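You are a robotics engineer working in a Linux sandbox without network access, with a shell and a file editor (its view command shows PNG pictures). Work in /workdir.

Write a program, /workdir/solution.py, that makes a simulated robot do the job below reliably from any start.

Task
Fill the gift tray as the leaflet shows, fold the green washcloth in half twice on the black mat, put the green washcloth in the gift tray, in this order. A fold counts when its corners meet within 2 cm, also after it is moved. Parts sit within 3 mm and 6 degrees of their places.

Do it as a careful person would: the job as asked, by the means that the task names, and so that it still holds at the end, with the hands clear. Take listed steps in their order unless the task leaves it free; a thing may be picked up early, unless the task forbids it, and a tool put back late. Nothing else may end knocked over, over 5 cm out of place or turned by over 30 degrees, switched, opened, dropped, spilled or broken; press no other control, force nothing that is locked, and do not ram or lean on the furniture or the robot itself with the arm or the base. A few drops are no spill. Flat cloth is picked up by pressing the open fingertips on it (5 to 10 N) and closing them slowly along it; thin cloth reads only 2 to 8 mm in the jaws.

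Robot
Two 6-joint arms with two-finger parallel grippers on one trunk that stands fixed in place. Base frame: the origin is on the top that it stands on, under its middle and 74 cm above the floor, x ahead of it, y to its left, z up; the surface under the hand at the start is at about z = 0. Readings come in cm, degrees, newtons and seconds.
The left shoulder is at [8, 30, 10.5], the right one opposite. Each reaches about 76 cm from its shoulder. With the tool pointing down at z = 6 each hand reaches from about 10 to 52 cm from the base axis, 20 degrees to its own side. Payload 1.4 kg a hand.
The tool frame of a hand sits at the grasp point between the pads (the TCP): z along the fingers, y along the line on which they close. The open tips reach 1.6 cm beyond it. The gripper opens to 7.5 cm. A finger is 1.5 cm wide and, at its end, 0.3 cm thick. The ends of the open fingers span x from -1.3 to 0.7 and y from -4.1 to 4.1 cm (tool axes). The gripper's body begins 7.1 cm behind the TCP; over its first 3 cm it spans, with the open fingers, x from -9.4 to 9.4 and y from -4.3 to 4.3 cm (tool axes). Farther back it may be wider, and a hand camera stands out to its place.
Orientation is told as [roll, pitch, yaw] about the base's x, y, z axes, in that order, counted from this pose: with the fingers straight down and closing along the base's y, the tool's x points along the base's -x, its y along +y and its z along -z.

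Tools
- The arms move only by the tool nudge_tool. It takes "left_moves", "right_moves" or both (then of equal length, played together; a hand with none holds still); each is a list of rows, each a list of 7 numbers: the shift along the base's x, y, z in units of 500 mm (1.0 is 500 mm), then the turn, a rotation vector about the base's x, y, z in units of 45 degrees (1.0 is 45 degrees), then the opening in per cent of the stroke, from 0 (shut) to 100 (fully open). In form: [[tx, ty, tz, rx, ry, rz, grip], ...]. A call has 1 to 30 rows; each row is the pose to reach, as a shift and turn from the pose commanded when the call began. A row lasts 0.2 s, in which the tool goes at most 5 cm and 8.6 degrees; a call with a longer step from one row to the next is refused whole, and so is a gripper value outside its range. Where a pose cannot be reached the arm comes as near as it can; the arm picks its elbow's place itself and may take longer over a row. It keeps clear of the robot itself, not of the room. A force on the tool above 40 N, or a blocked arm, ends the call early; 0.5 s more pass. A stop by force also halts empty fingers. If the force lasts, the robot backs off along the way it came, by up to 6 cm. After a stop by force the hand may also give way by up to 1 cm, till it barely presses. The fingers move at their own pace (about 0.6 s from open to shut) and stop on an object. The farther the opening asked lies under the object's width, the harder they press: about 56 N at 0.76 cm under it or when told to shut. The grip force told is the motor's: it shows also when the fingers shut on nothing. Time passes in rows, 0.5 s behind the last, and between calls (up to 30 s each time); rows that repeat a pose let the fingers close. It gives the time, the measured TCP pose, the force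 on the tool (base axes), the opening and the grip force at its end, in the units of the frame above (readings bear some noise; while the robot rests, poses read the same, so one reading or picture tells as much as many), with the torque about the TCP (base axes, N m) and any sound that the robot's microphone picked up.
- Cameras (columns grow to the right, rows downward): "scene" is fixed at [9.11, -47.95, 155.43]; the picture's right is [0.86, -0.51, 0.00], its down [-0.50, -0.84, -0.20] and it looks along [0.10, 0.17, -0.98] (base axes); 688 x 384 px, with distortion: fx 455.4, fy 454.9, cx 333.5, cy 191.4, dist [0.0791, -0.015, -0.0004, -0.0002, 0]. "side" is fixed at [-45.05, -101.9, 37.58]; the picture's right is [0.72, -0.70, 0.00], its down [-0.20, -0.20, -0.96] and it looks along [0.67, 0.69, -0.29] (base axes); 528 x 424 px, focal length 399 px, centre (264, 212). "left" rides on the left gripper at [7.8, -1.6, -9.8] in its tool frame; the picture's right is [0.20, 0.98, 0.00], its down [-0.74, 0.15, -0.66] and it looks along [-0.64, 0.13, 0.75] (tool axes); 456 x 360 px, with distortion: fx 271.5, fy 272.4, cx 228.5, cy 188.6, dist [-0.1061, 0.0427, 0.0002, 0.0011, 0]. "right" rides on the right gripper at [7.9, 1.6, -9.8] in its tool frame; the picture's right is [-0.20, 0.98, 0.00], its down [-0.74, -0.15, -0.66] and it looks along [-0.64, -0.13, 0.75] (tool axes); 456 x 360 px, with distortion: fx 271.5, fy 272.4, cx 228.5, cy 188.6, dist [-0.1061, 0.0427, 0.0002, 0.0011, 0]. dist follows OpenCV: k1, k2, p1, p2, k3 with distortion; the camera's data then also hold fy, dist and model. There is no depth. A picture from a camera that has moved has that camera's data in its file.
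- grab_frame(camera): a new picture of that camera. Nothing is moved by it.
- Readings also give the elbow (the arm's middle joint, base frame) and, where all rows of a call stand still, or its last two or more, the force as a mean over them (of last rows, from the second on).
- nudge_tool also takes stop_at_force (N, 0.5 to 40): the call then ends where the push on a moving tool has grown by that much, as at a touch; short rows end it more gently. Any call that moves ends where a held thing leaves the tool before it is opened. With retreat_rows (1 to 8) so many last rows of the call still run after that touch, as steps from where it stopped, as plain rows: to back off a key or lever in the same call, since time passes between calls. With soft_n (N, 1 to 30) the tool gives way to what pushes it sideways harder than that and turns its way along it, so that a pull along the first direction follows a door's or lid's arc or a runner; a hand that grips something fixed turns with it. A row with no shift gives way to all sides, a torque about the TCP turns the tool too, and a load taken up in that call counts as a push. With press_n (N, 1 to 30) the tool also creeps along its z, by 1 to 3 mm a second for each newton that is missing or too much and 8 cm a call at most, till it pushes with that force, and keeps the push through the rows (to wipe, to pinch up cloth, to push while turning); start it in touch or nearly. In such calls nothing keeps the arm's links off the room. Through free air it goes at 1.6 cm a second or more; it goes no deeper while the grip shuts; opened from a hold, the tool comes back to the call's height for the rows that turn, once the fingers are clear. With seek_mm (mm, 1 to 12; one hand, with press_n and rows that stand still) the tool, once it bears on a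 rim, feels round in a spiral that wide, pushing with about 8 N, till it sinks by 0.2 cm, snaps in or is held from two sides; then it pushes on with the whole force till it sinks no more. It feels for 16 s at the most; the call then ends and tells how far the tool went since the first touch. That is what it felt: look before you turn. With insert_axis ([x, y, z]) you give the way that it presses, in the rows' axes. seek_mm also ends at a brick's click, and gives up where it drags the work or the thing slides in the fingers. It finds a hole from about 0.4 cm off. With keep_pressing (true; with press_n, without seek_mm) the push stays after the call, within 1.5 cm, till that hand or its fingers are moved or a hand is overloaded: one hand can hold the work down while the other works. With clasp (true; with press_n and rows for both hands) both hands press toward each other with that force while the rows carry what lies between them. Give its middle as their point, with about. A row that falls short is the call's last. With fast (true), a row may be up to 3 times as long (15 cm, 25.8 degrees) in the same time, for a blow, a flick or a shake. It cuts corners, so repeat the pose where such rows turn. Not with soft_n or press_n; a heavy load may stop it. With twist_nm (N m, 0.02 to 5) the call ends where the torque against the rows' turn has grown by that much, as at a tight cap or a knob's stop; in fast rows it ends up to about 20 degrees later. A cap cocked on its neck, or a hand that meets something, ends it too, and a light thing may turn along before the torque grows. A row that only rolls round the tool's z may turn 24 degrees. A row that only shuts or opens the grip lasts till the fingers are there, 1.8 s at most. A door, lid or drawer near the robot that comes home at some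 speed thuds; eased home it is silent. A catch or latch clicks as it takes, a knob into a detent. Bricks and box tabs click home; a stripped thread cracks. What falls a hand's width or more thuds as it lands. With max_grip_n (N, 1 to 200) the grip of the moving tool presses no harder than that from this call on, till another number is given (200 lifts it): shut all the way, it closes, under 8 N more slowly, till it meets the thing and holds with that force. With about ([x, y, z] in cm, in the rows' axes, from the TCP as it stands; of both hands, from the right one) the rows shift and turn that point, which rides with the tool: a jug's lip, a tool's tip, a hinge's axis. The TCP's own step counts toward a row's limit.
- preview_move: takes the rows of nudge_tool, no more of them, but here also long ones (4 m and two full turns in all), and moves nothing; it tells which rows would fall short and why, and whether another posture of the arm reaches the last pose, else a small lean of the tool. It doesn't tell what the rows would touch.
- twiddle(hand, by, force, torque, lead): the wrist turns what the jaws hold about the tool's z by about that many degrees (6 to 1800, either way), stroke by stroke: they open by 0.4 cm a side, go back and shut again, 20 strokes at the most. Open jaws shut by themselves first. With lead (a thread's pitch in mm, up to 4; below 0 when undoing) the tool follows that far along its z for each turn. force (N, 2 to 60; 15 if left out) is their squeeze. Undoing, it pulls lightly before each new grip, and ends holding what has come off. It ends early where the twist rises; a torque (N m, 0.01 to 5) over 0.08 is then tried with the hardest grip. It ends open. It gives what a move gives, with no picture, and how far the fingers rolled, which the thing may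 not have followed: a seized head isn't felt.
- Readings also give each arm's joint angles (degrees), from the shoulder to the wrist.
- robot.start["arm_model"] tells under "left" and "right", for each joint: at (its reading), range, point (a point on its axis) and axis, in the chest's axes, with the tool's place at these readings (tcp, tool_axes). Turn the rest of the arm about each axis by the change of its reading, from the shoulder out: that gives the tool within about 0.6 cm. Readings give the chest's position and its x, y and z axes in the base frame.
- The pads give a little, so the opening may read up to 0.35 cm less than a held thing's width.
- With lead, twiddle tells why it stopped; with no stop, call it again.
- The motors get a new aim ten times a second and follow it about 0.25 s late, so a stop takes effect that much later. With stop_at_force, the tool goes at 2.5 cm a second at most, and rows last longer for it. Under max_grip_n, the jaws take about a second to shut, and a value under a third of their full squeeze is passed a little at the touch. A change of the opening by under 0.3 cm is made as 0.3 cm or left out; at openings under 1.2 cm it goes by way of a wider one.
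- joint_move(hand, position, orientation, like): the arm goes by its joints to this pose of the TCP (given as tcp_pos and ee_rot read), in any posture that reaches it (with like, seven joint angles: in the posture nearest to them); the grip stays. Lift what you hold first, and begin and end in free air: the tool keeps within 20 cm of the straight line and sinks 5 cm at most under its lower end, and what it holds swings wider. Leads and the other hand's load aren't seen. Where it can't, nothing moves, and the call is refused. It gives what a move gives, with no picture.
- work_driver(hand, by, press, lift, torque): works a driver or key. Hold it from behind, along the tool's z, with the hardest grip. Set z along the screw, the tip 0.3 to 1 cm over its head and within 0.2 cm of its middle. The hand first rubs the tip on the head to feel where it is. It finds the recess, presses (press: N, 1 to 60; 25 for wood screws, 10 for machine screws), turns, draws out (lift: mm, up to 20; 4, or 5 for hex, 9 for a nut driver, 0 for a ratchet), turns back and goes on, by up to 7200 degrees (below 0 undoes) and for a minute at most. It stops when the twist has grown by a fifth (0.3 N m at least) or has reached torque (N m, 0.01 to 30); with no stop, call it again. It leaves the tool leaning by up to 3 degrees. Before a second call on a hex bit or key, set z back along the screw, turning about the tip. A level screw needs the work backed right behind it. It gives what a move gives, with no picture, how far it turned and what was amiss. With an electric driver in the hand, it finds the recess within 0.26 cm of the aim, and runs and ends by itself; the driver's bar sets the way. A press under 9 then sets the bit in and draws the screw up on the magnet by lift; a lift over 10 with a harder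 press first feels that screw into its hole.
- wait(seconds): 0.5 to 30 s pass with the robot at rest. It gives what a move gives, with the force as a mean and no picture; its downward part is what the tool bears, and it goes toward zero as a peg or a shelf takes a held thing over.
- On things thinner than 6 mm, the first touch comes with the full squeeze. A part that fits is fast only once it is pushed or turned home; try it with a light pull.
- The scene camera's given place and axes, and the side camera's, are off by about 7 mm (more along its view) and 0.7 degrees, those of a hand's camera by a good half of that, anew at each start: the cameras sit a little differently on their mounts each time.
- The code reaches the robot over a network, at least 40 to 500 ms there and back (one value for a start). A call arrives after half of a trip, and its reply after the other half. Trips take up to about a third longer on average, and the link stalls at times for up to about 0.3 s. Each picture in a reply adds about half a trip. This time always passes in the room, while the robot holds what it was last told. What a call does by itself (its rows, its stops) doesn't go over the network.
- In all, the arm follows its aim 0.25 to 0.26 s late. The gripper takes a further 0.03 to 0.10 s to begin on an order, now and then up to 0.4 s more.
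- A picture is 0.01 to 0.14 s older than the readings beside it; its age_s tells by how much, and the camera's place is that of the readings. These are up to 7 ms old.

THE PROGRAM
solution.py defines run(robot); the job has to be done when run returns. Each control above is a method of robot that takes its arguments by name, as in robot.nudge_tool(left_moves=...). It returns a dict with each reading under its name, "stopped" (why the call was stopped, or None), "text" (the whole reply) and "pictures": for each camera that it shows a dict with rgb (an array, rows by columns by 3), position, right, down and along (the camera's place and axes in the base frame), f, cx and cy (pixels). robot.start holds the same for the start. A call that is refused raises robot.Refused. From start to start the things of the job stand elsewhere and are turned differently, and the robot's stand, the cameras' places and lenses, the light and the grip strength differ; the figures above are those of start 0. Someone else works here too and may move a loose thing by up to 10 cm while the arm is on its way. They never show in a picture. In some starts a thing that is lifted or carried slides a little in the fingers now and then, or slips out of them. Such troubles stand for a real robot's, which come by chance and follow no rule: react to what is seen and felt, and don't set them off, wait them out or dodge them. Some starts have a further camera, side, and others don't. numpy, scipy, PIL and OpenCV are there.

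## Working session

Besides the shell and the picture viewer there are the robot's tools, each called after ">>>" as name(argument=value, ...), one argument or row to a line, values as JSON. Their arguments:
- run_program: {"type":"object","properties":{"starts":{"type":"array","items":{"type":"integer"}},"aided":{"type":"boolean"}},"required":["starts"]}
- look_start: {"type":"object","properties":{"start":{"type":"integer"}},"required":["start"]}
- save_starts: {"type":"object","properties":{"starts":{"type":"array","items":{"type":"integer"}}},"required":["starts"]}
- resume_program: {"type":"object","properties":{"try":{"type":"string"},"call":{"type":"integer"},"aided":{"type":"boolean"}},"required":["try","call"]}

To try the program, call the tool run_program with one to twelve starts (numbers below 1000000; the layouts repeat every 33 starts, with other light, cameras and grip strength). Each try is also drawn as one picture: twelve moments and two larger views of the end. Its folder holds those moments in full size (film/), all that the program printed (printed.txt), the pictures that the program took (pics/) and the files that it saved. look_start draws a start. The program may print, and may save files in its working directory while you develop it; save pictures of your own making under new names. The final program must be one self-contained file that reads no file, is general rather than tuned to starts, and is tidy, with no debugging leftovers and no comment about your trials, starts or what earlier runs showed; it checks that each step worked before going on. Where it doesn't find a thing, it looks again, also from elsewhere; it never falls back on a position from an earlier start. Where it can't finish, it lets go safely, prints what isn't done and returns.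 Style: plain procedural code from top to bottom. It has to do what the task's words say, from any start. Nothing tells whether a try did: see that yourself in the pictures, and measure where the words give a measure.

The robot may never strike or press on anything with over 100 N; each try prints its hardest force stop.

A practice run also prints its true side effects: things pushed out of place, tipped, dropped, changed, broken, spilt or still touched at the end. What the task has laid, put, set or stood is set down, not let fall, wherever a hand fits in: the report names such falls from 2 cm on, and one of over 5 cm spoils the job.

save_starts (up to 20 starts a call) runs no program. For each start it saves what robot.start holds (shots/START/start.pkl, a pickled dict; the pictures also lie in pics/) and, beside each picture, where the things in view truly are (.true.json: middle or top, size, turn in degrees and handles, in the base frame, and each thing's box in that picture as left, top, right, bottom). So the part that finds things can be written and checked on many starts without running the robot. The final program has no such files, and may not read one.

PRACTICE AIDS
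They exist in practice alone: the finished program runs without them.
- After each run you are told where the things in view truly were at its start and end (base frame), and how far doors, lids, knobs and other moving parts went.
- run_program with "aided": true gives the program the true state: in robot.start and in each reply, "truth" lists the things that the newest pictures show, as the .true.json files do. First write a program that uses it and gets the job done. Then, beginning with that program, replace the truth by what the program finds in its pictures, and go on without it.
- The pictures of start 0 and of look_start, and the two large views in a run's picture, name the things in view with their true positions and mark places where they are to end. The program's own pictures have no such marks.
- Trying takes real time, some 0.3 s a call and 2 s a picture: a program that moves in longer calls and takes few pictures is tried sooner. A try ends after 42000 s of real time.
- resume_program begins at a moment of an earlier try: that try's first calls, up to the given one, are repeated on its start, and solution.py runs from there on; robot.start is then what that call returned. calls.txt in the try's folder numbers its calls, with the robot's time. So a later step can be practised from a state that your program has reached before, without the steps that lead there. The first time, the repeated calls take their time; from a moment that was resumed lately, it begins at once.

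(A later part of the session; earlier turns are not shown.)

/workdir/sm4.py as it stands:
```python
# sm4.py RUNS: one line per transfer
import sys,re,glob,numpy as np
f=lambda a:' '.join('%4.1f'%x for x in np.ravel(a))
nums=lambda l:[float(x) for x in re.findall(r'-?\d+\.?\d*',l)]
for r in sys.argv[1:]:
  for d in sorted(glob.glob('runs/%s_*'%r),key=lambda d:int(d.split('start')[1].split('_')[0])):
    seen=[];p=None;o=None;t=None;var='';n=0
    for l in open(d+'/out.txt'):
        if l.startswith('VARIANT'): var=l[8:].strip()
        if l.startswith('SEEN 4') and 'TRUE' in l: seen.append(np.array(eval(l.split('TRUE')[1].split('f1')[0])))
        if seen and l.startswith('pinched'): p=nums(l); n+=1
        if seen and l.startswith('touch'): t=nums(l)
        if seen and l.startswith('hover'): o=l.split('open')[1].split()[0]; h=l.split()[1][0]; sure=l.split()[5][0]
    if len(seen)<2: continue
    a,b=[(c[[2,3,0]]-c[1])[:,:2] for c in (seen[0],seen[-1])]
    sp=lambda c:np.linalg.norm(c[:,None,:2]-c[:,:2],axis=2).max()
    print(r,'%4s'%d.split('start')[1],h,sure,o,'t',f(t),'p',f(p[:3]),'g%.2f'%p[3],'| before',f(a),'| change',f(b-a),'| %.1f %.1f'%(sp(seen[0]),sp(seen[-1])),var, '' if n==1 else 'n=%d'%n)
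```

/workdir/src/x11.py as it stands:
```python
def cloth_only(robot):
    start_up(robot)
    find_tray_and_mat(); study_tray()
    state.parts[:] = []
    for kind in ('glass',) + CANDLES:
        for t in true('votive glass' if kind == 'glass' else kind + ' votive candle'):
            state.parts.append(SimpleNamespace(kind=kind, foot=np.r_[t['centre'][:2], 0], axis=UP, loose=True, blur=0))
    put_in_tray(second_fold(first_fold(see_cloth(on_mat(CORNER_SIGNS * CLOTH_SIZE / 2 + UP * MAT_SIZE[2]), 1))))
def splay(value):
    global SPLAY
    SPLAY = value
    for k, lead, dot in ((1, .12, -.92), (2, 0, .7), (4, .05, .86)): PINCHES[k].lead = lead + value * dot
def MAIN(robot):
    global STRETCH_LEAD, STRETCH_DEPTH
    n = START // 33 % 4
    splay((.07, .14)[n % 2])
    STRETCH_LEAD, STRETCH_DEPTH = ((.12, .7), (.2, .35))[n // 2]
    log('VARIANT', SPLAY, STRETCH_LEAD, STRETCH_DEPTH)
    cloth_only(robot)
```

>>> run_program(
  starts=[112,79,145,178,85,118,151,184,90,123,156,189],
  aided=true,
)

```text
start 112: the program ran to its end; ended at 148 s after 91 calls; force stops 0; side effects: none; picture: runs/023_start112/film.png
truly, at the start (base frame, cm): votive glass middle [11.4, -13.8, 1.8], turned 115.0 degrees; pink votive candle middle [21.2, -30.0, 3.4], turned 126.0 degrees; votive glass middle [27.4, -20.6, 1.8], turned 86.0 degrees; cream votive candle middle [40.4, -20.9, 3.4], turned -73.0 degrees; votive glass middle [54.9, -22.4, 1.8], turned 16.0 degrees; purple votive candle middle [33.2, -41.9, 3.4], turned 178.0 degrees; votive glass middle [31.2, -30.9, 1.8], turned 52.0 degrees; blue votive candle middle [22.0, -37.7, 3.4], turned 178.0 degrees; green washcloth middle [29.9, 31.4, 0.6], its own corners [[14.9, 45.6, 0.6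], [15.6, 17.5, 0.6], [44.0, 17.7, 0.6], [43.3, 45.8, 0.6]], 100% lying open; black mat top [29.8, 31.5, 0.3], turned -90.0 degrees; gift tray top [28.8, 1.6, 0.6], turned -90.0 degrees; leaflet middle [56.3, 6.6, 13.3], turned -91.0 degrees; gift tray middle [28.8, -2.0, 1.4], turned -90.0 degrees; waxed wick middle [72.0, -30.7, 6.5], turned 90.0 degrees; waxed wick middle [72.0, -25.9, 6.5], turned 90.0 degrees; waxed wick middle [72.0, -35.5, 6.5], turned 90.0 degrees
truly, at the end (base frame, cm): votive glass middle [11.4, -13.8, 1.8], turned 115.0 degrees; pink votive candle middle [21.2, -30.0, 3.4], turned 126.0 degrees; votive glass middle [27.4, -20.6, 1.8], turned 86.0 degrees; cream votive candle middle [40.4, -20.9, 3.4], turned -73.0 degrees; votive glass middle [54.9, -22.4, 1.8], turned 16.0 degrees; purple votive candle middle [33.2, -41.9, 3.4], turned 178.0 degrees; votive glass middle [31.2, -30.9, 1.8], turned 52.0 degrees; blue votive candle middle [22.0, -37.7, 3.4], turned 178.0 degrees; green washcloth middle [29.0, 3.0, 2.0], its own corners [[23.0, -3.4, 4.0], [24.0, -4.2, 0.9], [23.9, -4.5, 1.4], [23.4, -4.8, 1.9]], 26% lying open; black mat top [29.8, 31.5, 0.3], turned -90.0 degrees; gift tray top [28.8, 1.6, 0.6], turned -90.0 degrees; gift tray middle [28.8, -2.0, 1.4], turned -90.0 degrees; leaflet middle [56.3, 6.6, 13.3], turned -91.0 degrees; candle lid middle [72.8, -9.0, 8.2], turned 110.0 degrees; waxed wick middle [72.0, -25.9, 6.5], turned 90.0 degrees

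start 79: the program ran to its end; ended at 141 s after 95 calls; force stops 0; side effects: none; picture: runs/023_start79/film.png
truly, at the start (base frame, cm): votive glass middle [11.4, -13.8, 1.8], turned 115.0 degrees; pink votive candle middle [21.2, -30.0, 3.4], turned 126.0 degrees; votive glass middle [27.4, -20.6, 1.8], turned 86.0 degrees; cream votive candle middle [40.4, -20.9, 3.4], turned -73.0 degrees; votive glass middle [54.9, -22.4, 1.8], turned 16.0 degrees; purple votive candle middle [33.2, -41.9, 3.4], turned 178.0 degrees; votive glass middle [31.2, -30.9, 1.8], turned 52.0 degrees; blue votive candle middle [22.0, -37.7, 3.4], turned 178.0 degrees; green washcloth middle [29.9, 31.4, 0.6], its own corners [[14.9, 45.6, 0.6], [15.6, 17.5, 0.6], [44.0, 17.7, 0.6], [43.3, 45.8, 0.6]], 100% lying open; black mat top [29.8, 31.5, 0.3], turned -90.0 degrees; gift tray top [28.8, 1.6, 0.6], turned -90.0 degrees; leaflet middle [56.3, 6.6, 13.3], turned -91.0 degrees; gift tray middle [28.8, -2.0, 1.4], turned -90.0 degrees; waxed wick middle [72.0, -30.7, 6.5], turned 90.0 degrees; waxed wick middle [72.0, -25.9, 6.5], turned 90.0 degrees; waxed wick middle [72.0, -35.5, 6.5], turned 90.0 degrees
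truly, at the end (base frame, cm): votive glass middle [11.4, -13.8, 1.8], turned 115.0 degrees; pink votive candle middle [21.2, -30.0, 3.4], turned 126.0 degrees; votive glass middle [27.4, -20.6, 1.8], turned 86.0 degrees; cream votive candle middle [40.4, -20.9, 3.4], turned -73.0 degrees; votive glass middle [54.9, -22.4, 1.8], turned 16.0 degrees; purple votive candle middle [33.2, -41.9, 3.4], turned 178.0 degrees; votive glass middle [31.2, -30.9, 1.8], turned 52.0 degrees; blue votive candle middle [22.0, -37.7, 3.4], turned 178.0 degrees; green washcloth middle [29.3, 3.9, 2.3], its own corners [[23.6, -4.1, 2.3], [26.3, -2.9, 0.9], [24.6, -3.5, 0.9], [23.9, -4.1, 0.9]], 25% lying open; black mat top [29.8, 31.5, 0.3], turned -90.0 degrees; gift tray top [28.8, 1.6, 0.6], turned -90.0 degrees; gift tray middle [28.8, -2.0, 1.4], turned -90.0 degrees; leaflet middle [56.3, 6.6, 13.3], turned -91.0 degrees; waxed wick middle [72.0, -25.9, 6.5], turned 90.0 degrees

start 145: the program ran to its end; ended at 136 s after 93 calls; force stops 0; side effects: none; picture: runs/023_start145/film.png
truly, at the start (base frame, cm): votive glass middle [11.4, -13.8, 1.8], turned 115.0 degrees; pink votive candle middle [21.2, -30.0, 3.4], turned 126.0 degrees; votive glass middle [27.4, -20.6, 1.8], turned 86.0 degrees; cream votive candle middle [40.4, -20.9, 3.4], turned -73.0 degrees; votive glass middle [54.9, -22.4, 1.8], turned 16.0 degrees; purple votive candle middle [33.2, -41.9, 3.4], turned 178.0 degrees; votive glass middle [31.2, -30.9, 1.8], turned 52.0 degrees; blue votive candle middle [22.0, -37.7, 3.4], turned 178.0 degrees; green washcloth middle [29.9, 31.4, 0.6], its own corners [[14.9, 45.6, 0.6], [15.6, 17.5, 0.6], [44.0, 17.7, 0.6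], [43.3, 45.8, 0.6]], 100% lying open; black mat top [29.8, 31.5, 0.3], turned -90.0 degrees; gift tray top [28.8, 1.6, 0.6], turned -90.0 degrees; leaflet middle [56.3, 6.6, 13.3], turned -91.0 degrees; gift tray middle [28.8, -2.0, 1.4], turned -90.0 degrees; waxed wick middle [72.0, -30.7, 6.5], turned 90.0 degrees; waxed wick middle [72.0, -25.9, 6.5], turned 90.0 degrees; waxed wick middle [72.0, -35.5, 6.5], turned 90.0 degrees
truly, at the end (base frame, cm): votive glass middle [11.4, -13.8, 1.8], turned 115.0 degrees; pink votive candle middle [21.2, -30.0, 3.4], turned 126.0 degrees; votive glass middle [27.4, -20.6, 1.8], turned 86.0 degrees; cream votive candle middle [40.4, -20.9, 3.4], turned -73.0 degrees; votive glass middle [54.9, -22.4, 1.8], turned 16.0 degrees; purple votive candle middle [33.2, -41.9, 3.4], turned 178.0 degrees; votive glass middle [31.2, -30.9, 1.8], turned 52.0 degrees; blue votive candle middle [22.0, -37.7, 3.4], turned 178.0 degrees; green washcloth middle [29.2, 3.5, 2.2], its own corners [[24.7, -3.9, 3.0], [25.5, -3.3, 0.9], [24.5, -4.4, 1.3], [24.0, -5.4, 1.3]], 26% lying open; black mat top [29.8, 31.5, 0.3], turned -90.0 degrees; gift tray top [28.8, 1.6, 0.6], turned -90.0 degrees; gift tray middle [28.8, -2.0, 1.4], turned -90.0 degrees; leaflet middle [56.3, 6.6, 13.3], turned -91.0 degrees; candle lid middle [72.8, -9.0, 8.2], turned 110.0 degrees; finished candle middle [72.8, -9.0, 4.3], turned 110.0 degrees; waxed wick middle [72.0, -25.9, 6.5], turned 90.0 degrees

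start 178: the program ran to its end; ended at 164 s after 91 calls; force stops 0; side effects: none; picture: runs/023_start178/film.png
truly, at the start (base frame, cm): votive glass middle [11.4, -13.8, 1.8], turned 115.0 degrees; pink votive candle middle [21.2, -30.0, 3.4], turned 126.0 degrees; votive glass middle [27.4, -20.6, 1.8], turned 86.0 degrees; cream votive candle middle [40.4, -20.9, 3.4], turned -73.0 degrees; votive glass middle [54.9, -22.4, 1.8], turned 16.0 degrees; purple votive candle middle [33.2, -41.9, 3.4], turned 178.0 degrees; votive glass middle [31.2, -30.9, 1.8], turned 52.0 degrees; blue votive candle middle [22.0, -37.7, 3.4], turned 178.0 degrees; green washcloth middle [29.9, 31.4, 0.6], its own corners [[14.9, 45.6, 0.6], [15.6, 17.5, 0.6], [44.0, 17.7, 0.6], [43.3, 45.8, 0.6]], 100% lying open; black mat top [29.8, 31.5, 0.3], turned -90.0 degrees; gift tray top [28.8, 1.6, 0.6], turned -90.0 degrees; leaflet middle [56.3, 6.6, 13.3], turned -91.0 degrees; gift tray middle [28.8, -2.0, 1.4], turned -90.0 degrees; waxed wick middle [72.0, -30.7, 6.5], turned 90.0 degrees; waxed wick middle [72.0, -25.9, 6.5], turned 90.0 degrees; waxed wick middle [72.0, -35.5, 6.5], turned 90.0 degrees
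truly, at the end (base frame, cm): votive glass middle [11.4, -13.8, 1.8], turned 115.0 degrees; pink votive candle middle [21.2, -30.0, 3.4], turned 126.0 degrees; votive glass middle [27.4, -20.6, 1.8], turned 86.0 degrees; cream votive candle middle [40.4, -20.9, 3.4], turned -73.0 degrees; votive glass middle [54.9, -22.4, 1.8], turned 16.0 degrees; purple votive candle middle [33.2, -41.9, 3.4], turned 178.0 degrees; votive glass middle [31.2, -30.9, 1.8], turned 52.0 degrees; blue votive candle middle [22.0, -37.7, 3.4], turned 178.0 degrees; green washcloth middle [29.6, 2.7, 2.1], its own corners [[23.3, -4.3, 2.9], [24.4, -4.9, 0.9], [25.5, -4.7, 1.4], [24.1, -4.8, 1.7]], 25% lying open; black mat top [29.8, 31.5, 0.3], turned -90.0 degrees; gift tray top [28.8, 1.6, 0.6], turned -90.0 degrees; gift tray middle [28.8, -2.0, 1.4], turned -90.0 degrees; leaflet middle [56.3, 6.6, 13.3], turned -91.0 degrees; candle lid middle [72.8, -9.0, 8.2], turned 110.0 degrees; waxed wick middle [72.0, -25.9, 6.5], turned 90.0 degrees

start 85: the program ran to its end; ended at 179 s after 91 calls; force stops 0; side effects: none; picture: runs/023_start85/film.png
truly, at the start (base frame, cm): votive glass middle [35.7, -24.2, 1.8], turned 9.0 degrees; pink votive candle middle [19.0, -39.6, 3.4], turned 53.0 degrees; votive glass middle [44.7, -40.7, 1.8], turned -91.0 degrees; cream votive candle middle [49.3, -26.6, 3.4], turned 111.0 degrees; votive glass middle [24.9, -22.3, 1.8], turned 18.0 degrees; purple votive candle middle [16.7, -24.6, 3.4], turned 151.0 degrees; votive glass middle [11.7, -13.1, 1.8], turned 172.0 degrees; blue votive candle middle [-4.0, -13.9, 3.4], turned -118.0 degrees; green washcloth middle [29.9, 31.4, 0.6], its own corners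 [[14.9, 45.6, 0.6], [15.6, 17.5, 0.6], [44.0, 17.7, 0.6], [43.3, 45.8, 0.6]], 100% lying open; black mat top [29.8, 31.5, 0.3], turned -90.0 degrees; gift tray top [28.8, 1.6, 0.6], turned -90.0 degrees; gift tray middle [28.8, -2.0, 1.4], turned -90.0 degrees; leaflet middle [56.7, 5.0, 13.3], turned -90.0 degrees; waxed wick middle [72.0, -30.7, 6.5], turned 90.0 degrees; waxed wick middle [72.0, -25.9, 6.5], turned 90.0 degrees; waxed wick middle [72.0, -35.5, 6.5], turned 90.0 degrees
truly, at the end (base frame, cm): votive glass middle [35.7, -24.2, 1.8], turned 9.0 degrees; pink votive candle middle [19.0, -39.6, 3.4], turned 53.0 degrees; votive glass middle [44.7, -40.7, 1.8], turned -91.0 degrees; cream votive candle middle [49.3, -26.6, 3.4], turned 111.0 degrees; votive glass middle [24.9, -22.3, 1.8], turned 18.0 degrees; votive glass middle [11.7, -13.1, 1.8], turned 172.0 degrees; blue votive candle middle [-4.0, -13.9, 3.4], turned -118.0 degrees; green washcloth middle [29.4, 3.7, 2.1], its own corners [[24.9, -3.5, 3.2], [25.9, -3.8, 0.9], [24.7, -4.5, 1.0], [24.5, -5.0, 1.3]], 26% lying open; black mat top [29.8, 31.5, 0.3], turned -90.0 degrees; gift tray top [28.8, 1.6, 0.6], turned -90.0 degrees; gift tray middle [28.8, -2.0, 1.4], turned -90.0 degrees; leaflet middle [56.7, 5.0, 13.3], turned -90.0 degrees; candle lid middle [72.8, -9.0, 8.2], turned 110.0 degrees; finished candle middle [72.8, -9.0, 4.3], turned 110.0 degrees; waxed wick middle [72.0, -25.9, 6.5], turned 90.0 degrees

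start 118: the program ran to its end; ended at 199 s after 116 calls; force stops 0; side effects: none; picture: runs/023_start118/film.png
truly, at the start (base frame, cm): votive glass middle [35.7, -24.2, 1.8], turned 9.0 degrees; pink votive candle middle [19.0, -39.6, 3.4], turned 53.0 degrees; votive glass middle [44.7, -40.7, 1.8], turned -91.0 degrees; cream votive candle middle [49.3, -26.6, 3.4], turned 111.0 degrees; votive glass middle [24.9, -22.3, 1.8], turned 18.0 degrees; purple votive candle middle [16.7, -24.6, 3.4], turned 151.0 degrees; votive glass middle [11.7, -13.1, 1.8], turned 172.0 degrees; blue votive candle middle [-4.0, -13.9, 3.4], turned -118.0 degrees; green washcloth middle [29.9, 31.4, 0.6], its own corners [[14.9, 45.6, 0.6], [15.6, 17.5, 0.6], [44.0, 17.7, 0.6], [43.3, 45.8, 0.6]], 100% lying open; black mat top [29.8, 31.5, 0.3], turned -90.0 degrees; gift tray top [28.8, 1.6, 0.6], turned -90.0 degrees; gift tray middle [28.8, -2.0, 1.4], turned -90.0 degrees; leaflet middle [56.7, 5.0, 13.3], turned -90.0 degrees; waxed wick middle [72.0, -30.7, 6.5], turned 90.0 degrees; waxed wick middle [72.0, -25.9, 6.5], turned 90.0 degrees; waxed wick middle [72.0, -35.5, 6.5], turned 90.0 degrees
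truly, at the end (base frame, cm): votive glass middle [35.7, -24.2, 1.8], turned 9.0 degrees; pink votive candle middle [19.0, -39.6, 3.4], turned 53.0 degrees; votive glass middle [44.7, -40.7, 1.8], turned -91.0 degrees; cream votive candle middle [49.3, -26.6, 3.4], turned 111.0 degrees; votive glass middle [24.9, -22.3, 1.8], turned 18.0 degrees; purple votive candle middle [16.7, -24.6, 3.4], turned 151.0 degrees; votive glass middle [11.7, -13.1, 1.8], turned 172.0 degrees; blue votive candle middle [-4.0, -13.9, 3.4], turned -118.0 degrees; green washcloth middle [29.4, 3.5, 2.2], its own corners [[23.6, -3.9, 3.3], [25.2, -3.4, 0.9], [24.2, -4.1, 1.1], [23.7, -4.4, 1.6]], 25% lying open; black mat top [29.8, 31.5, 0.3], turned -90.0 degrees; gift tray top [28.6, 0.6, 0.6], turned -91.0 degrees; gift tray middle [28.6, -3.0, 1.4], turned -91.0 degrees; leaflet middle [56.7, 5.0, 13.3], turned -90.0 degrees; waxed wick middle [72.0, -25.9, 6.5], turned 90.0 degrees

start 151: the program ran to its end; ended at 144 s after 93 calls; force stops 0; side effects: none; picture: runs/023_start151/film.png
truly, at the start (base frame, cm): votive glass middle [35.7, -24.2, 1.8], turned 9.0 degrees; pink votive candle middle [19.0, -39.6, 3.4], turned 53.0 degrees; votive glass middle [44.7, -40.7, 1.8], turned -91.0 degrees; cream votive candle middle [49.3, -26.6, 3.4], turned 111.0 degrees; votive glass middle [24.9, -22.3, 1.8], turned 18.0 degrees; purple votive candle middle [16.7, -24.6, 3.4], turned 151.0 degrees; votive glass middle [11.7, -13.1, 1.8], turned 172.0 degrees; blue votive candle middle [-4.0, -13.9, 3.4], turned -118.0 degrees; green washcloth middle [29.9, 31.4, 0.6], its own corners [[14.9, 45.6, 0.6], [15.6, 17.5, 0.6], [44.0, 17.7, 0.6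], [43.3, 45.8, 0.6]], 100% lying open; black mat top [29.8, 31.5, 0.3], turned -90.0 degrees; gift tray top [28.8, 1.6, 0.6], turned -90.0 degrees; gift tray middle [28.8, -2.0, 1.4], turned -90.0 degrees; leaflet middle [56.7, 5.0, 13.3], turned -90.0 degrees; waxed wick middle [72.0, -30.7, 6.5], turned 90.0 degrees; waxed wick middle [72.0, -25.9, 6.5], turned 90.0 degrees; waxed wick middle [72.0, -35.5, 6.5], turned 90.0 degrees
truly, at the end (base frame, cm): votive glass middle [35.7, -24.2, 1.8], turned 9.0 degrees; pink votive candle middle [19.0, -39.6, 3.4], turned 53.0 degrees; votive glass middle [44.7, -40.7, 1.8], turned -91.0 degrees; cream votive candle middle [49.3, -26.6, 3.4], turned 111.0 degrees; votive glass middle [24.9, -22.3, 1.8], turned 18.0 degrees; purple votive candle middle [16.7, -24.6, 3.4], turned 151.0 degrees; votive glass middle [11.7, -13.1, 1.8], turned 172.0 degrees; blue votive candle middle [-4.0, -13.9, 3.4], turned -118.0 degrees; green washcloth middle [29.3, 2.4, 2.3], its own corners [[23.8, -3.7, 5.3], [23.8, -4.7, 0.9], [25.3, -2.5, 1.8], [23.5, -3.8, 3.5]], 24% lying open; black mat top [29.8, 31.5, 0.3], turned -90.0 degrees; gift tray top [28.8, 1.6, 0.6], turned -90.0 degrees; gift tray middle [28.8, -2.0, 1.4], turned -90.0 degrees; leaflet middle [56.7, 5.0, 13.3], turned -90.0 degrees; waxed wick middle [72.0, -25.9, 6.5], turned 90.0 degrees

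start 184: the program ran to its end; ended at 168 s after 93 calls; force stops 0; side effects: none; picture: runs/023_start184/film.png
truly, at the start (base frame, cm): votive glass middle [35.7, -24.2, 1.8], turned 9.0 degrees; pink votive candle middle [19.0, -39.6, 3.4], turned 53.0 degrees; votive glass middle [44.7, -40.7, 1.8], turned -91.0 degrees; cream votive candle middle [49.3, -26.6, 3.4], turned 111.0 degrees; votive glass middle [24.9, -22.3, 1.8], turned 18.0 degrees; purple votive candle middle [16.7, -24.6, 3.4], turned 151.0 degrees; votive glass middle [11.7, -13.1, 1.8], turned 172.0 degrees; blue votive candle middle [-4.0, -13.9, 3.4], turned -118.0 degrees; green washcloth middle [29.9, 31.4, 0.6], its own corners [[14.9, 45.6, 0.6], [15.6, 17.5, 0.6], [44.0, 17.7, 0.6], [43.3, 45.8, 0.6]], 100% lying open; black mat top [29.8, 31.5, 0.3], turned -90.0 degrees; gift tray top [28.8, 1.6, 0.6], turned -90.0 degrees; gift tray middle [28.8, -2.0, 1.4], turned -90.0 degrees; leaflet middle [56.7, 5.0, 13.3], turned -90.0 degrees; waxed wick middle [72.0, -30.7, 6.5], turned 90.0 degrees; waxed wick middle [72.0, -25.9, 6.5], turned 90.0 degrees; waxed wick middle [72.0, -35.5, 6.5], turned 90.0 degrees
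truly, at the end (base frame, cm): votive glass middle [35.7, -24.2, 1.8], turned 9.0 degrees; pink votive candle middle [19.0, -39.6, 3.4], turned 53.0 degrees; votive glass middle [44.7, -40.7, 1.8], turned -91.0 degrees; cream votive candle middle [49.3, -26.6, 3.4], turned 111.0 degrees; votive glass middle [24.9, -22.3, 1.8], turned 18.0 degrees; purple votive candle middle [16.7, -24.6, 3.4], turned 151.0 degrees; votive glass middle [11.7, -13.1, 1.8], turned 172.0 degrees; blue votive candle middle [-4.0, -13.9, 3.4], turned -118.0 degrees; green washcloth middle [29.3, 2.9, 2.1], its own corners [[23.7, -3.9, 3.3], [24.3, -3.9, 0.9], [23.2, -4.2, 1.5], [23.9, -5.4, 1.5]], 26% lying open; black mat top [29.8, 31.5, 0.3], turned -90.0 degrees; gift tray top [28.8, 1.6, 0.6], turned -90.0 degrees; gift tray middle [28.8, -2.0, 1.4], turned -90.0 degrees; leaflet middle [56.7, 5.0, 13.3], turned -90.0 degrees; waxed wick middle [72.0, -25.9, 6.5], turned 90.0 degrees

start 90: the program ran to its end; ended at 176 s after 93 calls; force stops 0; side effects: none; picture: runs/023_start90/film.png
truly, at the start (base frame, cm): votive glass middle [41.0, -30.2, 1.8], turned -65.0 degrees; pink votive candle middle [24.4, -38.7, 3.4], turned -125.0 degrees; votive glass middle [58.9, -28.3, 1.8], turned 29.0 degrees; cream votive candle middle [9.3, -12.8, 3.4], turned 41.0 degrees; votive glass middle [33.8, -42.2, 1.8], turned 137.0 degrees; purple votive candle middle [50.1, -20.2, 3.4], turned 82.0 degrees; votive glass middle [41.8, -22.2, 1.8], turned 89.0 degrees; blue votive candle middle [26.7, -23.9, 3.4], turned -41.0 degrees; green washcloth middle [30.2, 30.5, 0.6], its own corners [[15.0, 44.4, 0.6], [16.2, 16.3, 0.6], [44.5, 17.1, 0.6],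 [43.4, 45.2, 0.6]], 100% lying open; black mat top [29.8, 31.5, 0.3], turned -90.0 degrees; gift tray top [28.8, 1.6, 0.6], turned -90.0 degrees; gift tray middle [28.8, -2.0, 1.4], turned -90.0 degrees; leaflet middle [56.7, 5.0, 13.3], turned -90.0 degrees; waxed wick middle [72.0, -30.7, 6.5], turned 90.0 degrees; waxed wick middle [72.0, -25.9, 6.5], turned 90.0 degrees; waxed wick middle [72.0, -35.5, 6.5], turned 90.0 degrees
truly, at the end (base frame, cm): votive glass middle [41.0, -30.2, 1.8], turned -65.0 degrees; pink votive candle middle [24.4, -38.7, 3.4], turned -125.0 degrees; votive glass middle [58.9, -28.3, 1.8], turned 29.0 degrees; cream votive candle middle [9.3, -12.8, 3.4], turned 41.0 degrees; votive glass middle [33.8, -42.2, 1.8], turned 137.0 degrees; purple votive candle middle [50.1, -20.2, 3.4], turned 82.0 degrees; votive glass middle [41.8, -22.2, 1.8], turned 89.0 degrees; blue votive candle middle [26.7, -23.9, 3.4], turned -41.0 degrees; green washcloth middle [29.4, 3.2, 2.0], its own corners [[23.5, -4.1, 3.6], [24.0, -4.0, 0.9], [23.9, -3.6, 1.6], [23.7, -4.5, 2.1]], 26% lying open; black mat top [29.8, 31.5, 0.3], turned -90.0 degrees; gift tray top [28.8, 1.6, 0.6], turned -90.0 degrees; gift tray middle [28.8, -2.0, 1.4], turned -90.0 degrees; leaflet middle [56.7, 5.0, 13.3], turned -90.0 degrees; candle lid middle [72.8, -9.0, 8.2], turned 110.0 degrees; finished candle middle [72.8, -9.0, 4.3], turned 110.0 degrees; waxed wick middle [72.0, -25.9, 6.5], turned 90.0 degrees

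start 123: the program ran to its end; ended at 192 s after 118 calls; force stops 0; side effects: none; picture: runs/023_start123/film.png
truly, at the start (base frame, cm): votive glass middle [41.0, -30.2, 1.8], turned -65.0 degrees; pink votive candle middle [24.4, -38.7, 3.4], turned -125.0 degrees; votive glass middle [58.9, -28.3, 1.8], turned 29.0 degrees; cream votive candle middle [9.3, -12.8, 3.4], turned 41.0 degrees; votive glass middle [33.8, -42.2, 1.8], turned 137.0 degrees; purple votive candle middle [50.1, -20.2, 3.4], turned 82.0 degrees; votive glass middle [41.8, -22.2, 1.8], turned 89.0 degrees; blue votive candle middle [26.7, -23.9, 3.4], turned -41.0 degrees; green washcloth middle [30.2, 30.5, 0.6], its own corners [[15.0, 44.4, 0.6], [16.2, 16.3, 0.6], [44.5, 17.1, 0.6], [43.4, 45.2, 0.6]], 100% lying open; black mat top [29.8, 31.5, 0.3], turned -90.0 degrees; gift tray top [28.8, 1.6, 0.6], turned -90.0 degrees; gift tray middle [28.8, -2.0, 1.4], turned -90.0 degrees; leaflet middle [56.7, 5.0, 13.3], turned -90.0 degrees; waxed wick middle [72.0, -30.7, 6.5], turned 90.0 degrees; waxed wick middle [72.0, -25.9, 6.5], turned 90.0 degrees; waxed wick middle [72.0, -35.5, 6.5], turned 90.0 degrees
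truly, at the end (base frame, cm): votive glass middle [41.0, -30.2, 1.8], turned -65.0 degrees; pink votive candle middle [24.4, -38.7, 3.4], turned -125.0 degrees; votive glass middle [58.9, -28.3, 1.8], turned 29.0 degrees; cream votive candle middle [9.3, -12.8, 3.4], turned 41.0 degrees; votive glass middle [33.8, -42.2, 1.8], turned 137.0 degrees; purple votive candle middle [50.1, -20.2, 3.4], turned 82.0 degrees; votive glass middle [41.8, -22.2, 1.8], turned 89.0 degrees; blue votive candle middle [26.7, -23.9, 3.4], turned -41.0 degrees; green washcloth middle [29.4, 3.1, 2.2], its own corners [[23.1, -3.6, 3.6], [23.5, -3.2, 0.9], [23.2, -3.5, 1.5], [23.4, -4.4, 2.0]], 25% lying open; black mat top [29.8, 31.5, 0.3], turned -90.0 degrees; gift tray top [28.8, 1.6, 0.6], turned -90.0 degrees; gift tray middle [28.8, -2.0, 1.4], turned -90.0 degrees; leaflet middle [56.7, 5.0, 13.3], turned -90.0 degrees; candle lid middle [72.8, -9.0, 8.2], turned 110.0 degrees; waxed wick middle [72.0, -25.9, 6.5], turned 90.0 degrees

start 156: the program ran to its end; ended at 143 s after 90 calls; force stops 0; side effects: none; picture: runs/023_start156/film.png
truly, at the start (base frame, cm): votive glass middle [41.0, -30.2, 1.8], turned -65.0 degrees; pink votive candle middle [24.4, -38.7, 3.4], turned -125.0 degrees; votive glass middle [58.9, -28.3, 1.8], turned 29.0 degrees; cream votive candle middle [9.3, -12.8, 3.4], turned 41.0 degrees; votive glass middle [33.8, -42.2, 1.8], turned 137.0 degrees; purple votive candle middle [50.1, -20.2, 3.4], turned 82.0 degrees; votive glass middle [41.8, -22.2, 1.8], turned 89.0 degrees; blue votive candle middle [26.7, -23.9, 3.4], turned -41.0 degrees; green washcloth middle [30.2, 30.5, 0.6], its own corners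 [[15.0, 44.4, 0.6], [16.2, 16.3, 0.6], [44.5, 17.1, 0.6], [43.4, 45.2, 0.6]], 100% lying open; black mat top [29.8, 31.5, 0.3], turned -90.0 degrees; gift tray top [28.8, 1.6, 0.6], turned -90.0 degrees; gift tray middle [28.8, -2.0, 1.4], turned -90.0 degrees; leaflet middle [56.7, 5.0, 13.3], turned -90.0 degrees; waxed wick middle [72.0, -30.7, 6.5], turned 90.0 degrees; waxed wick middle [72.0, -25.9, 6.5], turned 90.0 degrees; waxed wick middle [72.0, -35.5, 6.5], turned 90.0 degrees
truly, at the end (base frame, cm): votive glass middle [41.0, -30.2, 1.8], turned -65.0 degrees; pink votive candle middle [24.4, -38.7, 3.4], turned -125.0 degrees; votive glass middle [58.9, -28.3, 1.8], turned 29.0 degrees; cream votive candle middle [9.3, -12.8, 3.4], turned 41.0 degrees; votive glass middle [33.8, -42.2, 1.8], turned 137.0 degrees; purple votive candle middle [50.1, -20.2, 3.4], turned 82.0 degrees; votive glass middle [41.8, -22.2, 1.8], turned 89.0 degrees; blue votive candle middle [26.7, -23.9, 3.4], turned -41.0 degrees; green washcloth middle [29.7, 3.5, 2.1], its own corners [[23.6, -3.7, 3.2], [24.3, -3.8, 0.9], [24.7, -3.4, 1.5], [24.0, -4.4, 1.7]], 26% lying open; black mat top [29.8, 31.5, 0.3], turned -90.0 degrees; gift tray top [28.8, 1.6, 0.6], turned -90.0 degrees; gift tray middle [28.8, -2.0, 1.4], turned -90.0 degrees; leaflet middle [56.7, 5.0, 13.3], turned -90.0 degrees; candle lid middle [72.8, -9.0, 8.2], turned 110.0 degrees; finished candle middle [72.8, -9.0, 4.3], turned 110.0 degrees; waxed wick middle [72.0, -25.9, 6.5], turned 90.0 degrees

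start 189: the program ran to its end; ended at 145 s after 90 calls; force stops 0; side effects: none; picture: runs/023_start189/film.png
truly, at the start (base frame, cm): votive glass middle [41.0, -30.2, 1.8], turned -65.0 degrees; pink votive candle middle [24.4, -38.7, 3.4], turned -125.0 degrees; votive glass middle [58.9, -28.3, 1.8], turned 29.0 degrees; cream votive candle middle [9.3, -12.8, 3.4], turned 41.0 degrees; votive glass middle [33.8, -42.2, 1.8], turned 137.0 degrees; purple votive candle middle [50.1, -20.2, 3.4], turned 82.0 degrees; votive glass middle [41.8, -22.2, 1.8], turned 89.0 degrees; blue votive candle middle [26.7, -23.9, 3.4], turned -41.0 degrees; green washcloth middle [30.2, 30.5, 0.6], its own corners [[15.0, 44.4, 0.6], [16.2, 16.3, 0.6], [44.5, 17.1, 0.6], [43.4, 45.2, 0.6]], 100% lying open; black mat top [29.8, 31.5, 0.3], turned -90.0 degrees; gift tray top [28.8, 1.6, 0.6], turned -90.0 degrees; gift tray middle [28.8, -2.0, 1.4], turned -90.0 degrees; leaflet middle [56.7, 5.0, 13.3], turned -90.0 degrees; waxed wick middle [72.0, -30.7, 6.5], turned 90.0 degrees; waxed wick middle [72.0, -25.9, 6.5], turned 90.0 degrees; waxed wick middle [72.0, -35.5, 6.5], turned 90.0 degrees
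truly, at the end (base frame, cm): votive glass middle [41.0, -30.2, 1.8], turned -65.0 degrees; pink votive candle middle [24.4, -38.7, 3.4], turned -125.0 degrees; votive glass middle [58.9, -28.3, 1.8], turned 29.0 degrees; cream votive candle middle [9.3, -12.8, 3.4], turned 41.0 degrees; votive glass middle [33.8, -42.2, 1.8], turned 137.0 degrees; purple votive candle middle [50.1, -20.2, 3.4], turned 82.0 degrees; votive glass middle [41.8, -22.2, 1.8], turned 89.0 degrees; blue votive candle middle [26.7, -23.9, 3.4], turned -41.0 degrees; green washcloth middle [29.4, 3.1, 2.0], its own corners [[23.2, -4.0, 3.8], [23.9, -4.2, 0.9], [24.0, -3.8, 1.8], [23.8, -4.9, 2.1]], 26% lying open; black mat top [29.8, 31.5, 0.3], turned -90.0 degrees; gift tray top [28.8, 1.6, 0.6], turned -90.0 degrees; gift tray middle [28.8, -2.0, 1.4], turned -90.0 degrees; leaflet middle [56.7, 5.0, 13.3], turned -90.0 degrees; candle lid middle [72.8, -9.0, 8.2], turned 110.0 degrees; waxed wick middle [72.0, -25.9, 6.5], turned 90.0 degrees
```

```bash
cd /workdir && python3 sm.py 023 c | cut -c1-170; python3 sm5.py 023; python3 sm4.py 023; grep -h -m1 '^pinched' runs/023_*/out.txt
```

```text
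79 0.07 0.2 0.35 g0.58/0.61 F1(-0.6 -1.2|-0.6 0.1) g0.75 [-1.4 0.4|-0.6 -0.2|-1.1 -0.6]=1.5 g1.01 [-2.7 -1.2|-1.7 -0.6|-2.4 -1.2]=3.0
85 0.07 0.2 0.35 g0.55/0.63 F1(-0.7 -1.1|-0.8 0.0) g0.69 [-0.1 0.6|-0.9 -0.1|-1.1 -0.8]=1.7 g1.09 [-1.0 0.3|-1.2 -0.7|-1.4 -1.2]=1.8
90 0.07 0.2 0.35 g0.38/0.78 F1(0.1 -1.2|0.4 0.9) g0.8 [0.5 -0.1|0.2 0.5|-0.1 -0.2]=0.8 g1.2 [-0.5 -0.1|-0.1 0.4|-0.3 -0.5]=0.9
112 0.14 0.2 0.35 g0.64/0.33 F1(0.1 -1.0|0.4 0.5) g0.85 [-0.1 1.7|0.1 0.4|-0.5 0.1]=1.7 g1.16 [-1.0 0.8|-0.1 -0.3|-0.6 -0.6]=1.5
118 0.14 0.2 0.35 g0.59/0.59 F1(-0.6 -1.2|-0.5 0.2) g0.81 [-0.5 0.3|-0.6 0.0|-1.2 -0.3]=1.2 g1.12 [-1.6 -0.5|-1.0 -0.7|-1.5 -1.0]=1.8
123 0.14 0.2 0.35 g0.55/0.26 g0.38/0.55 F1(-0.1 -0.9|0.1 -0.1) g0.84 [0.4 -0.4|0.1 -0.2|0.1 -1.2]=1.2 g1.22 [-0.4 -0.4|-0.3 -0.3|-0.1 -1.2]=1.2
145 0.07 0.12 0.7 g0.35/0.4 F1(-1.0 -1.5|-0.6 -0.5) g0.75 [0.4 0.3|-0.5 -0.6|-1.0 -1.1]=2.0 g0.97 [-0.8 -0.6|-1.0 -1.1|-1.5 -2.1]=2.6
151 0.07 0.12 0.7 g0.53/0.64 F1(0.1 -1.4|2.1 2.4) g0.82 [0.9 0.4|1.5 2.2|0.1 0.7]=2.7 g1.41 [0.0 1.0|1.5 2.2|-0.3 0.9]=2.7
156 0.07 0.12 0.7 g0.35/0.35 F1(0.1 -1.1|0.7 0.8) g0.84 [-0.1 0.4|0.5 0.6|-0.4 -0.3]=1.3 g1.19 [-0.7 0.1|0.4 0.4|-0.3 -0.6]=1.2
178 0.14 0.12 0.7 g0.52/0.67 F1(0.3 -1.1|1.7 0.5) g0.75 [0.0 1.1|1.3 0.2|-0.3 0.2]=1.6 g1.16 [-1.1 0.6|1.1 0.2|-0.3 0.1]=2.2
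184 0.14 0.12 0.7 g0.57/0.65 F1(0.0 -1.1|-0.5 -0.2) g0.82 [0.4 -0.3|-0.6 -0.3|-0.2 -1.7]=1.7 g1.09 [-0.6 0.0|-1.1 -0.3|-0.4 -1.5]=1.6
189 0.14 0.12 0.7 g0.6/0.35 F1(0.2 -1.1|0.6 0.7) g0.85 [0.1 0.2|0.4 0.5|-0.1 -0.6]=1.2 g1.15 [-0.7 0.2|0.1 0.4|-0.1 -0.7]=1.1
023   79 F1 -0.6 -1.2 p  0.2  0.6  0.7 g 0.75 0.70 0.70 | c1  0.0  0.0 | -0.6 -0.2 | -1.1 -0.6 | -1.4  0.4 | sides 13.8 13.7 13.1 13.4 False [ 2.5 -0.1  0. ] 
023   85 F1 -0.7 -1.1 p  0.1  0.7  0.7 g 0.69 0.61 0.62 | c1  0.0  0.0 | -0.9 -0.1 | -1.1 -0.8 | -0.1  0.6 | sides 13.9 13.6 13.6 13.4 False [ 1.85 -0.06  0.  ] 
023   90 F1  0.1 -1.2 p -0.2  0.5  0.7 g 0.80 0.75 0.75 | c1  0.0  0.0 |  0.2  0.5 | -0.1 -0.2 |  0.5 -0.1 | sides 13.7 13.3 13.2 13.3 False [1.37 0.34 0.  ] 
023  112 F1  0.1 -1.0 p -0.1  0.5  0.6 g 0.85 0.75 0.75 | c1  0.0  0.0 |  0.1  0.4 | -0.5  0.1 | -0.1  1.7 | sides 13.5 13.4 13.2 13.3 False [2.5 0.2 0. ] 
023  118 F1 -0.6 -1.2 p  0.1  0.3  0.6 g 0.81 0.73 0.73 | c1  0.0  0.0 | -0.6  0.0 | -1.2 -0.3 | -0.5  0.3 | sides 13.3 13.3 13.0 13.4 False [ 1.8 -0.1  0. ] 
023  123 F1 -0.1 -0.9 p -0.0  0.5  0.6 g 0.84 0.77 0.77 | c1  0.0  0.0 |  0.1 -0.2 |  0.1 -1.2 |  0.4 -0.4 | sides 13.6 12.9 13.0 13.6 False [ 1.15 -0.16  0.  ] 
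023  145 F1 -1.0 -1.5 p -0.1  0.7  0.7 g 0.75 0.62 0.62 | c1  0.0  0.0 | -0.5 -0.6 | -1.0 -1.1 |  0.4  0.3 | sides 13.9 13.5 13.3 13.4 False [1.85 0.04 0.  ] 
023  151 F1  0.1 -1.4 p -0.2  0.4  0.6 g 0.82 0.70 0.72 | c1  0.0  0.0 |  1.5  2.2 |  0.1  0.7 |  0.9  0.4 | sides 12.2 12.3 13.3 13.9 False [1.6 0.3 0. ] 
023  156 F1  0.1 -1.1 p -0.0  0.8  0.6 g 0.84 0.70 0.72 | c1  0.0  0.0 |  0.5  0.6 | -0.4 -0.3 | -0.1  0.4 | sides 13.6 13.8 13.2 13.0 False [1.97 0.34 0.  ] 
023  178 F1  0.3 -1.1 p  0.2  0.4  0.7 g 0.75 0.67 0.70 | c1  0.1  0.0 |  1.3  0.2 | -0.3  0.2 |  0.0  1.1 | sides 13.3 14.1 13.1 13.2 False [1.24 0.14 0.  ] 
023  184 F1  0.0 -1.1 p  0.1  0.8  0.6 g 0.82 0.48 0.49 | c1  0.0  0.0 | -0.6 -0.3 | -0.2 -1.7 |  0.4 -0.3 | sides 13.9 12.7 13.2 13.4 False [ 1.6 -0.   0. ] 
023  189 F1  0.2 -1.1 p -0.1  0.3  0.7 g 0.85 0.70 0.70 | c1  0.0  0.0 |  0.4  0.5 | -0.1 -0.6 |  0.1  0.2 | sides 14.0 13.1 13.4 13.3 False [1.8 0.2 0. ] 
023   79 l T 5.95 t  0.1 -0.1  0.3 p  0.3 -0.8  1.1 g1.01 | before -0.6 -0.2 -1.1 -0.6 -1.4  0.4 | change -1.1 -0.4 -1.3 -0.6 -1.3 -1.6 | 1.5 3.0 0.07 0.2 0.35 
023   85 l F 5.75 t  0.0  0.1  0.4 p  0.4 -0.3  1.4 g1.09 | before -0.9 -0.1 -1.1 -0.8 -0.1  0.6 | change -0.3 -0.6 -0.3 -0.4 -0.9 -0.3 | 1.7 1.8 0.07 0.2 0.35 
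023   90 l F 5.65 t -0.1  0.1  0.4 p  0.4 -0.5  1.1 g1.20 | before  0.2  0.5 -0.1 -0.2  0.5 -0.1 | change -0.3 -0.1 -0.2 -0.3 -1.0  0.0 | 0.8 0.9 0.07 0.2 0.35 
023  112 l T 6.50 t -0.0 -0.1  0.3 p  0.5 -0.5  1.2 g1.16 | before  0.1  0.4 -0.5  0.1 -0.1  1.7 | change -0.2 -0.7 -0.1 -0.7 -0.9 -0.9 | 1.7 1.5 0.14 0.2 0.35 
023  118 l F 6.20 t  0.1 -0.2  0.4 p  0.5 -0.6  1.1 g1.12 | before -0.6  0.0 -1.2 -0.3 -0.5  0.3 | change -0.4 -0.7 -0.3 -0.7 -1.1 -0.8 | 1.2 1.8 0.14 0.2 0.35 
023  123 l F 5.65 t -0.1 -0.0  0.3 p  0.0 -0.7  1.2 g1.22 | before  0.1 -0.2  0.1 -1.2  0.4 -0.4 | change -0.4 -0.1 -0.2  0.0 -0.8  0.0 | 1.2 1.2 0.14 0.2 0.35 
023  145 l F 5.65 t  0.0  0.1  0.3 p  0.4 -0.4  1.2 g0.97 | before -0.5 -0.6 -1.0 -1.1  0.4  0.3 | change -0.5 -0.5 -0.5 -1.0 -1.2 -0.9 | 2.0 2.6 0.07 0.12 0.7 
023  151 l F 6.50 t  0.1  0.0  0.6 p  0.3 -0.4  1.5 g1.41 | before  1.5  2.2  0.1  0.7  0.9  0.4 | change  0.0 -0.0 -0.4  0.2 -0.9  0.6 | 2.7 2.7 0.07 0.12 0.7 
023  156 l F 5.65 t  0.0  0.0  0.4 p  0.4 -0.7  1.3 g1.19 | before  0.5  0.6 -0.4 -0.3 -0.1  0.4 | change -0.1 -0.2  0.1 -0.3 -0.6 -0.3 | 1.3 1.2 0.07 0.12 0.7 
023  178 l F 6.50 t -0.0  0.0  0.3 p -0.1 -0.5  1.1 g1.16 | before  1.3  0.2 -0.3  0.2  0.0  1.1 | change -0.2  0.0  0.0 -0.1 -1.1 -0.5 | 1.6 2.2 0.14 0.12 0.7 
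023  184 l F 5.65 t -0.1  0.0  0.3 p  0.0 -0.3  1.1 g1.09 | before -0.6 -0.3 -0.2 -1.7  0.4 -0.3 | change -0.5  0.0 -0.2  0.2 -1.0  0.3 | 1.7 1.6 0.14 0.12 0.7 
023  189 l F 5.65 t -0.1  0.0  0.4 p  0.3 -0.4  1.3 g1.15 | before  0.4  0.5 -0.1 -0.6  0.1  0.2 | change -0.3 -0.1  0.0 -0.1 -0.8  0.0 | 1.2 1.1 0.14 0.12 0.7 
pinched (array([0.59, 0.18, 0.53]), 0.64) (array([1.02, 0.62, 0.73]), 0.33)
pinched (array([0.8 , 0.23, 0.44]), 0.59) (array([1.4 , 0.75, 0.96]), 0.59)
pinched (array([0.69, 0.19, 0.52]), 0.55) (array([1.25, 0.68, 0.72]), 0.26)
pinched (array([0.71, 0.11, 0.61]), 0.35) (array([1.23, 0.7 , 0.92]), 0.4)
pinched (array([0.6 , 0.38, 0.56]), 0.53) (array([1.36, 0.6 , 0.86]), 0.64)
pinched (array([0.64, 0.21, 0.66]), 0.35) (array([0.81, 0.3 , 0.74]), 0.35)
pinched (array([0.65, 0.16, 0.56]), 0.52) (array([1.08, 0.09, 0.75]), 0.67)
pinched (array([0.53, 0.37, 0.59]), 0.57) (array([1.54, 0.49, 0.74]), 0.65)
pinched (array([0.52, 0.25, 0.58]), 0.6) (array([0.96, 0.43, 0.71]), 0.35)
pinched (array([0.54, 0.15, 0.55]), 0.58) (array([1.37, 0.84, 0.73]), 0.61)
pinched (array([0.75, 0.05, 0.48]), 0.55) (array([1.4 , 0.74, 0.65]), 0.63)
pinched (array([0.68, 0.27, 0.66]), 0.38) (array([0.7 , 0.13, 0.74]), 0.78)
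```

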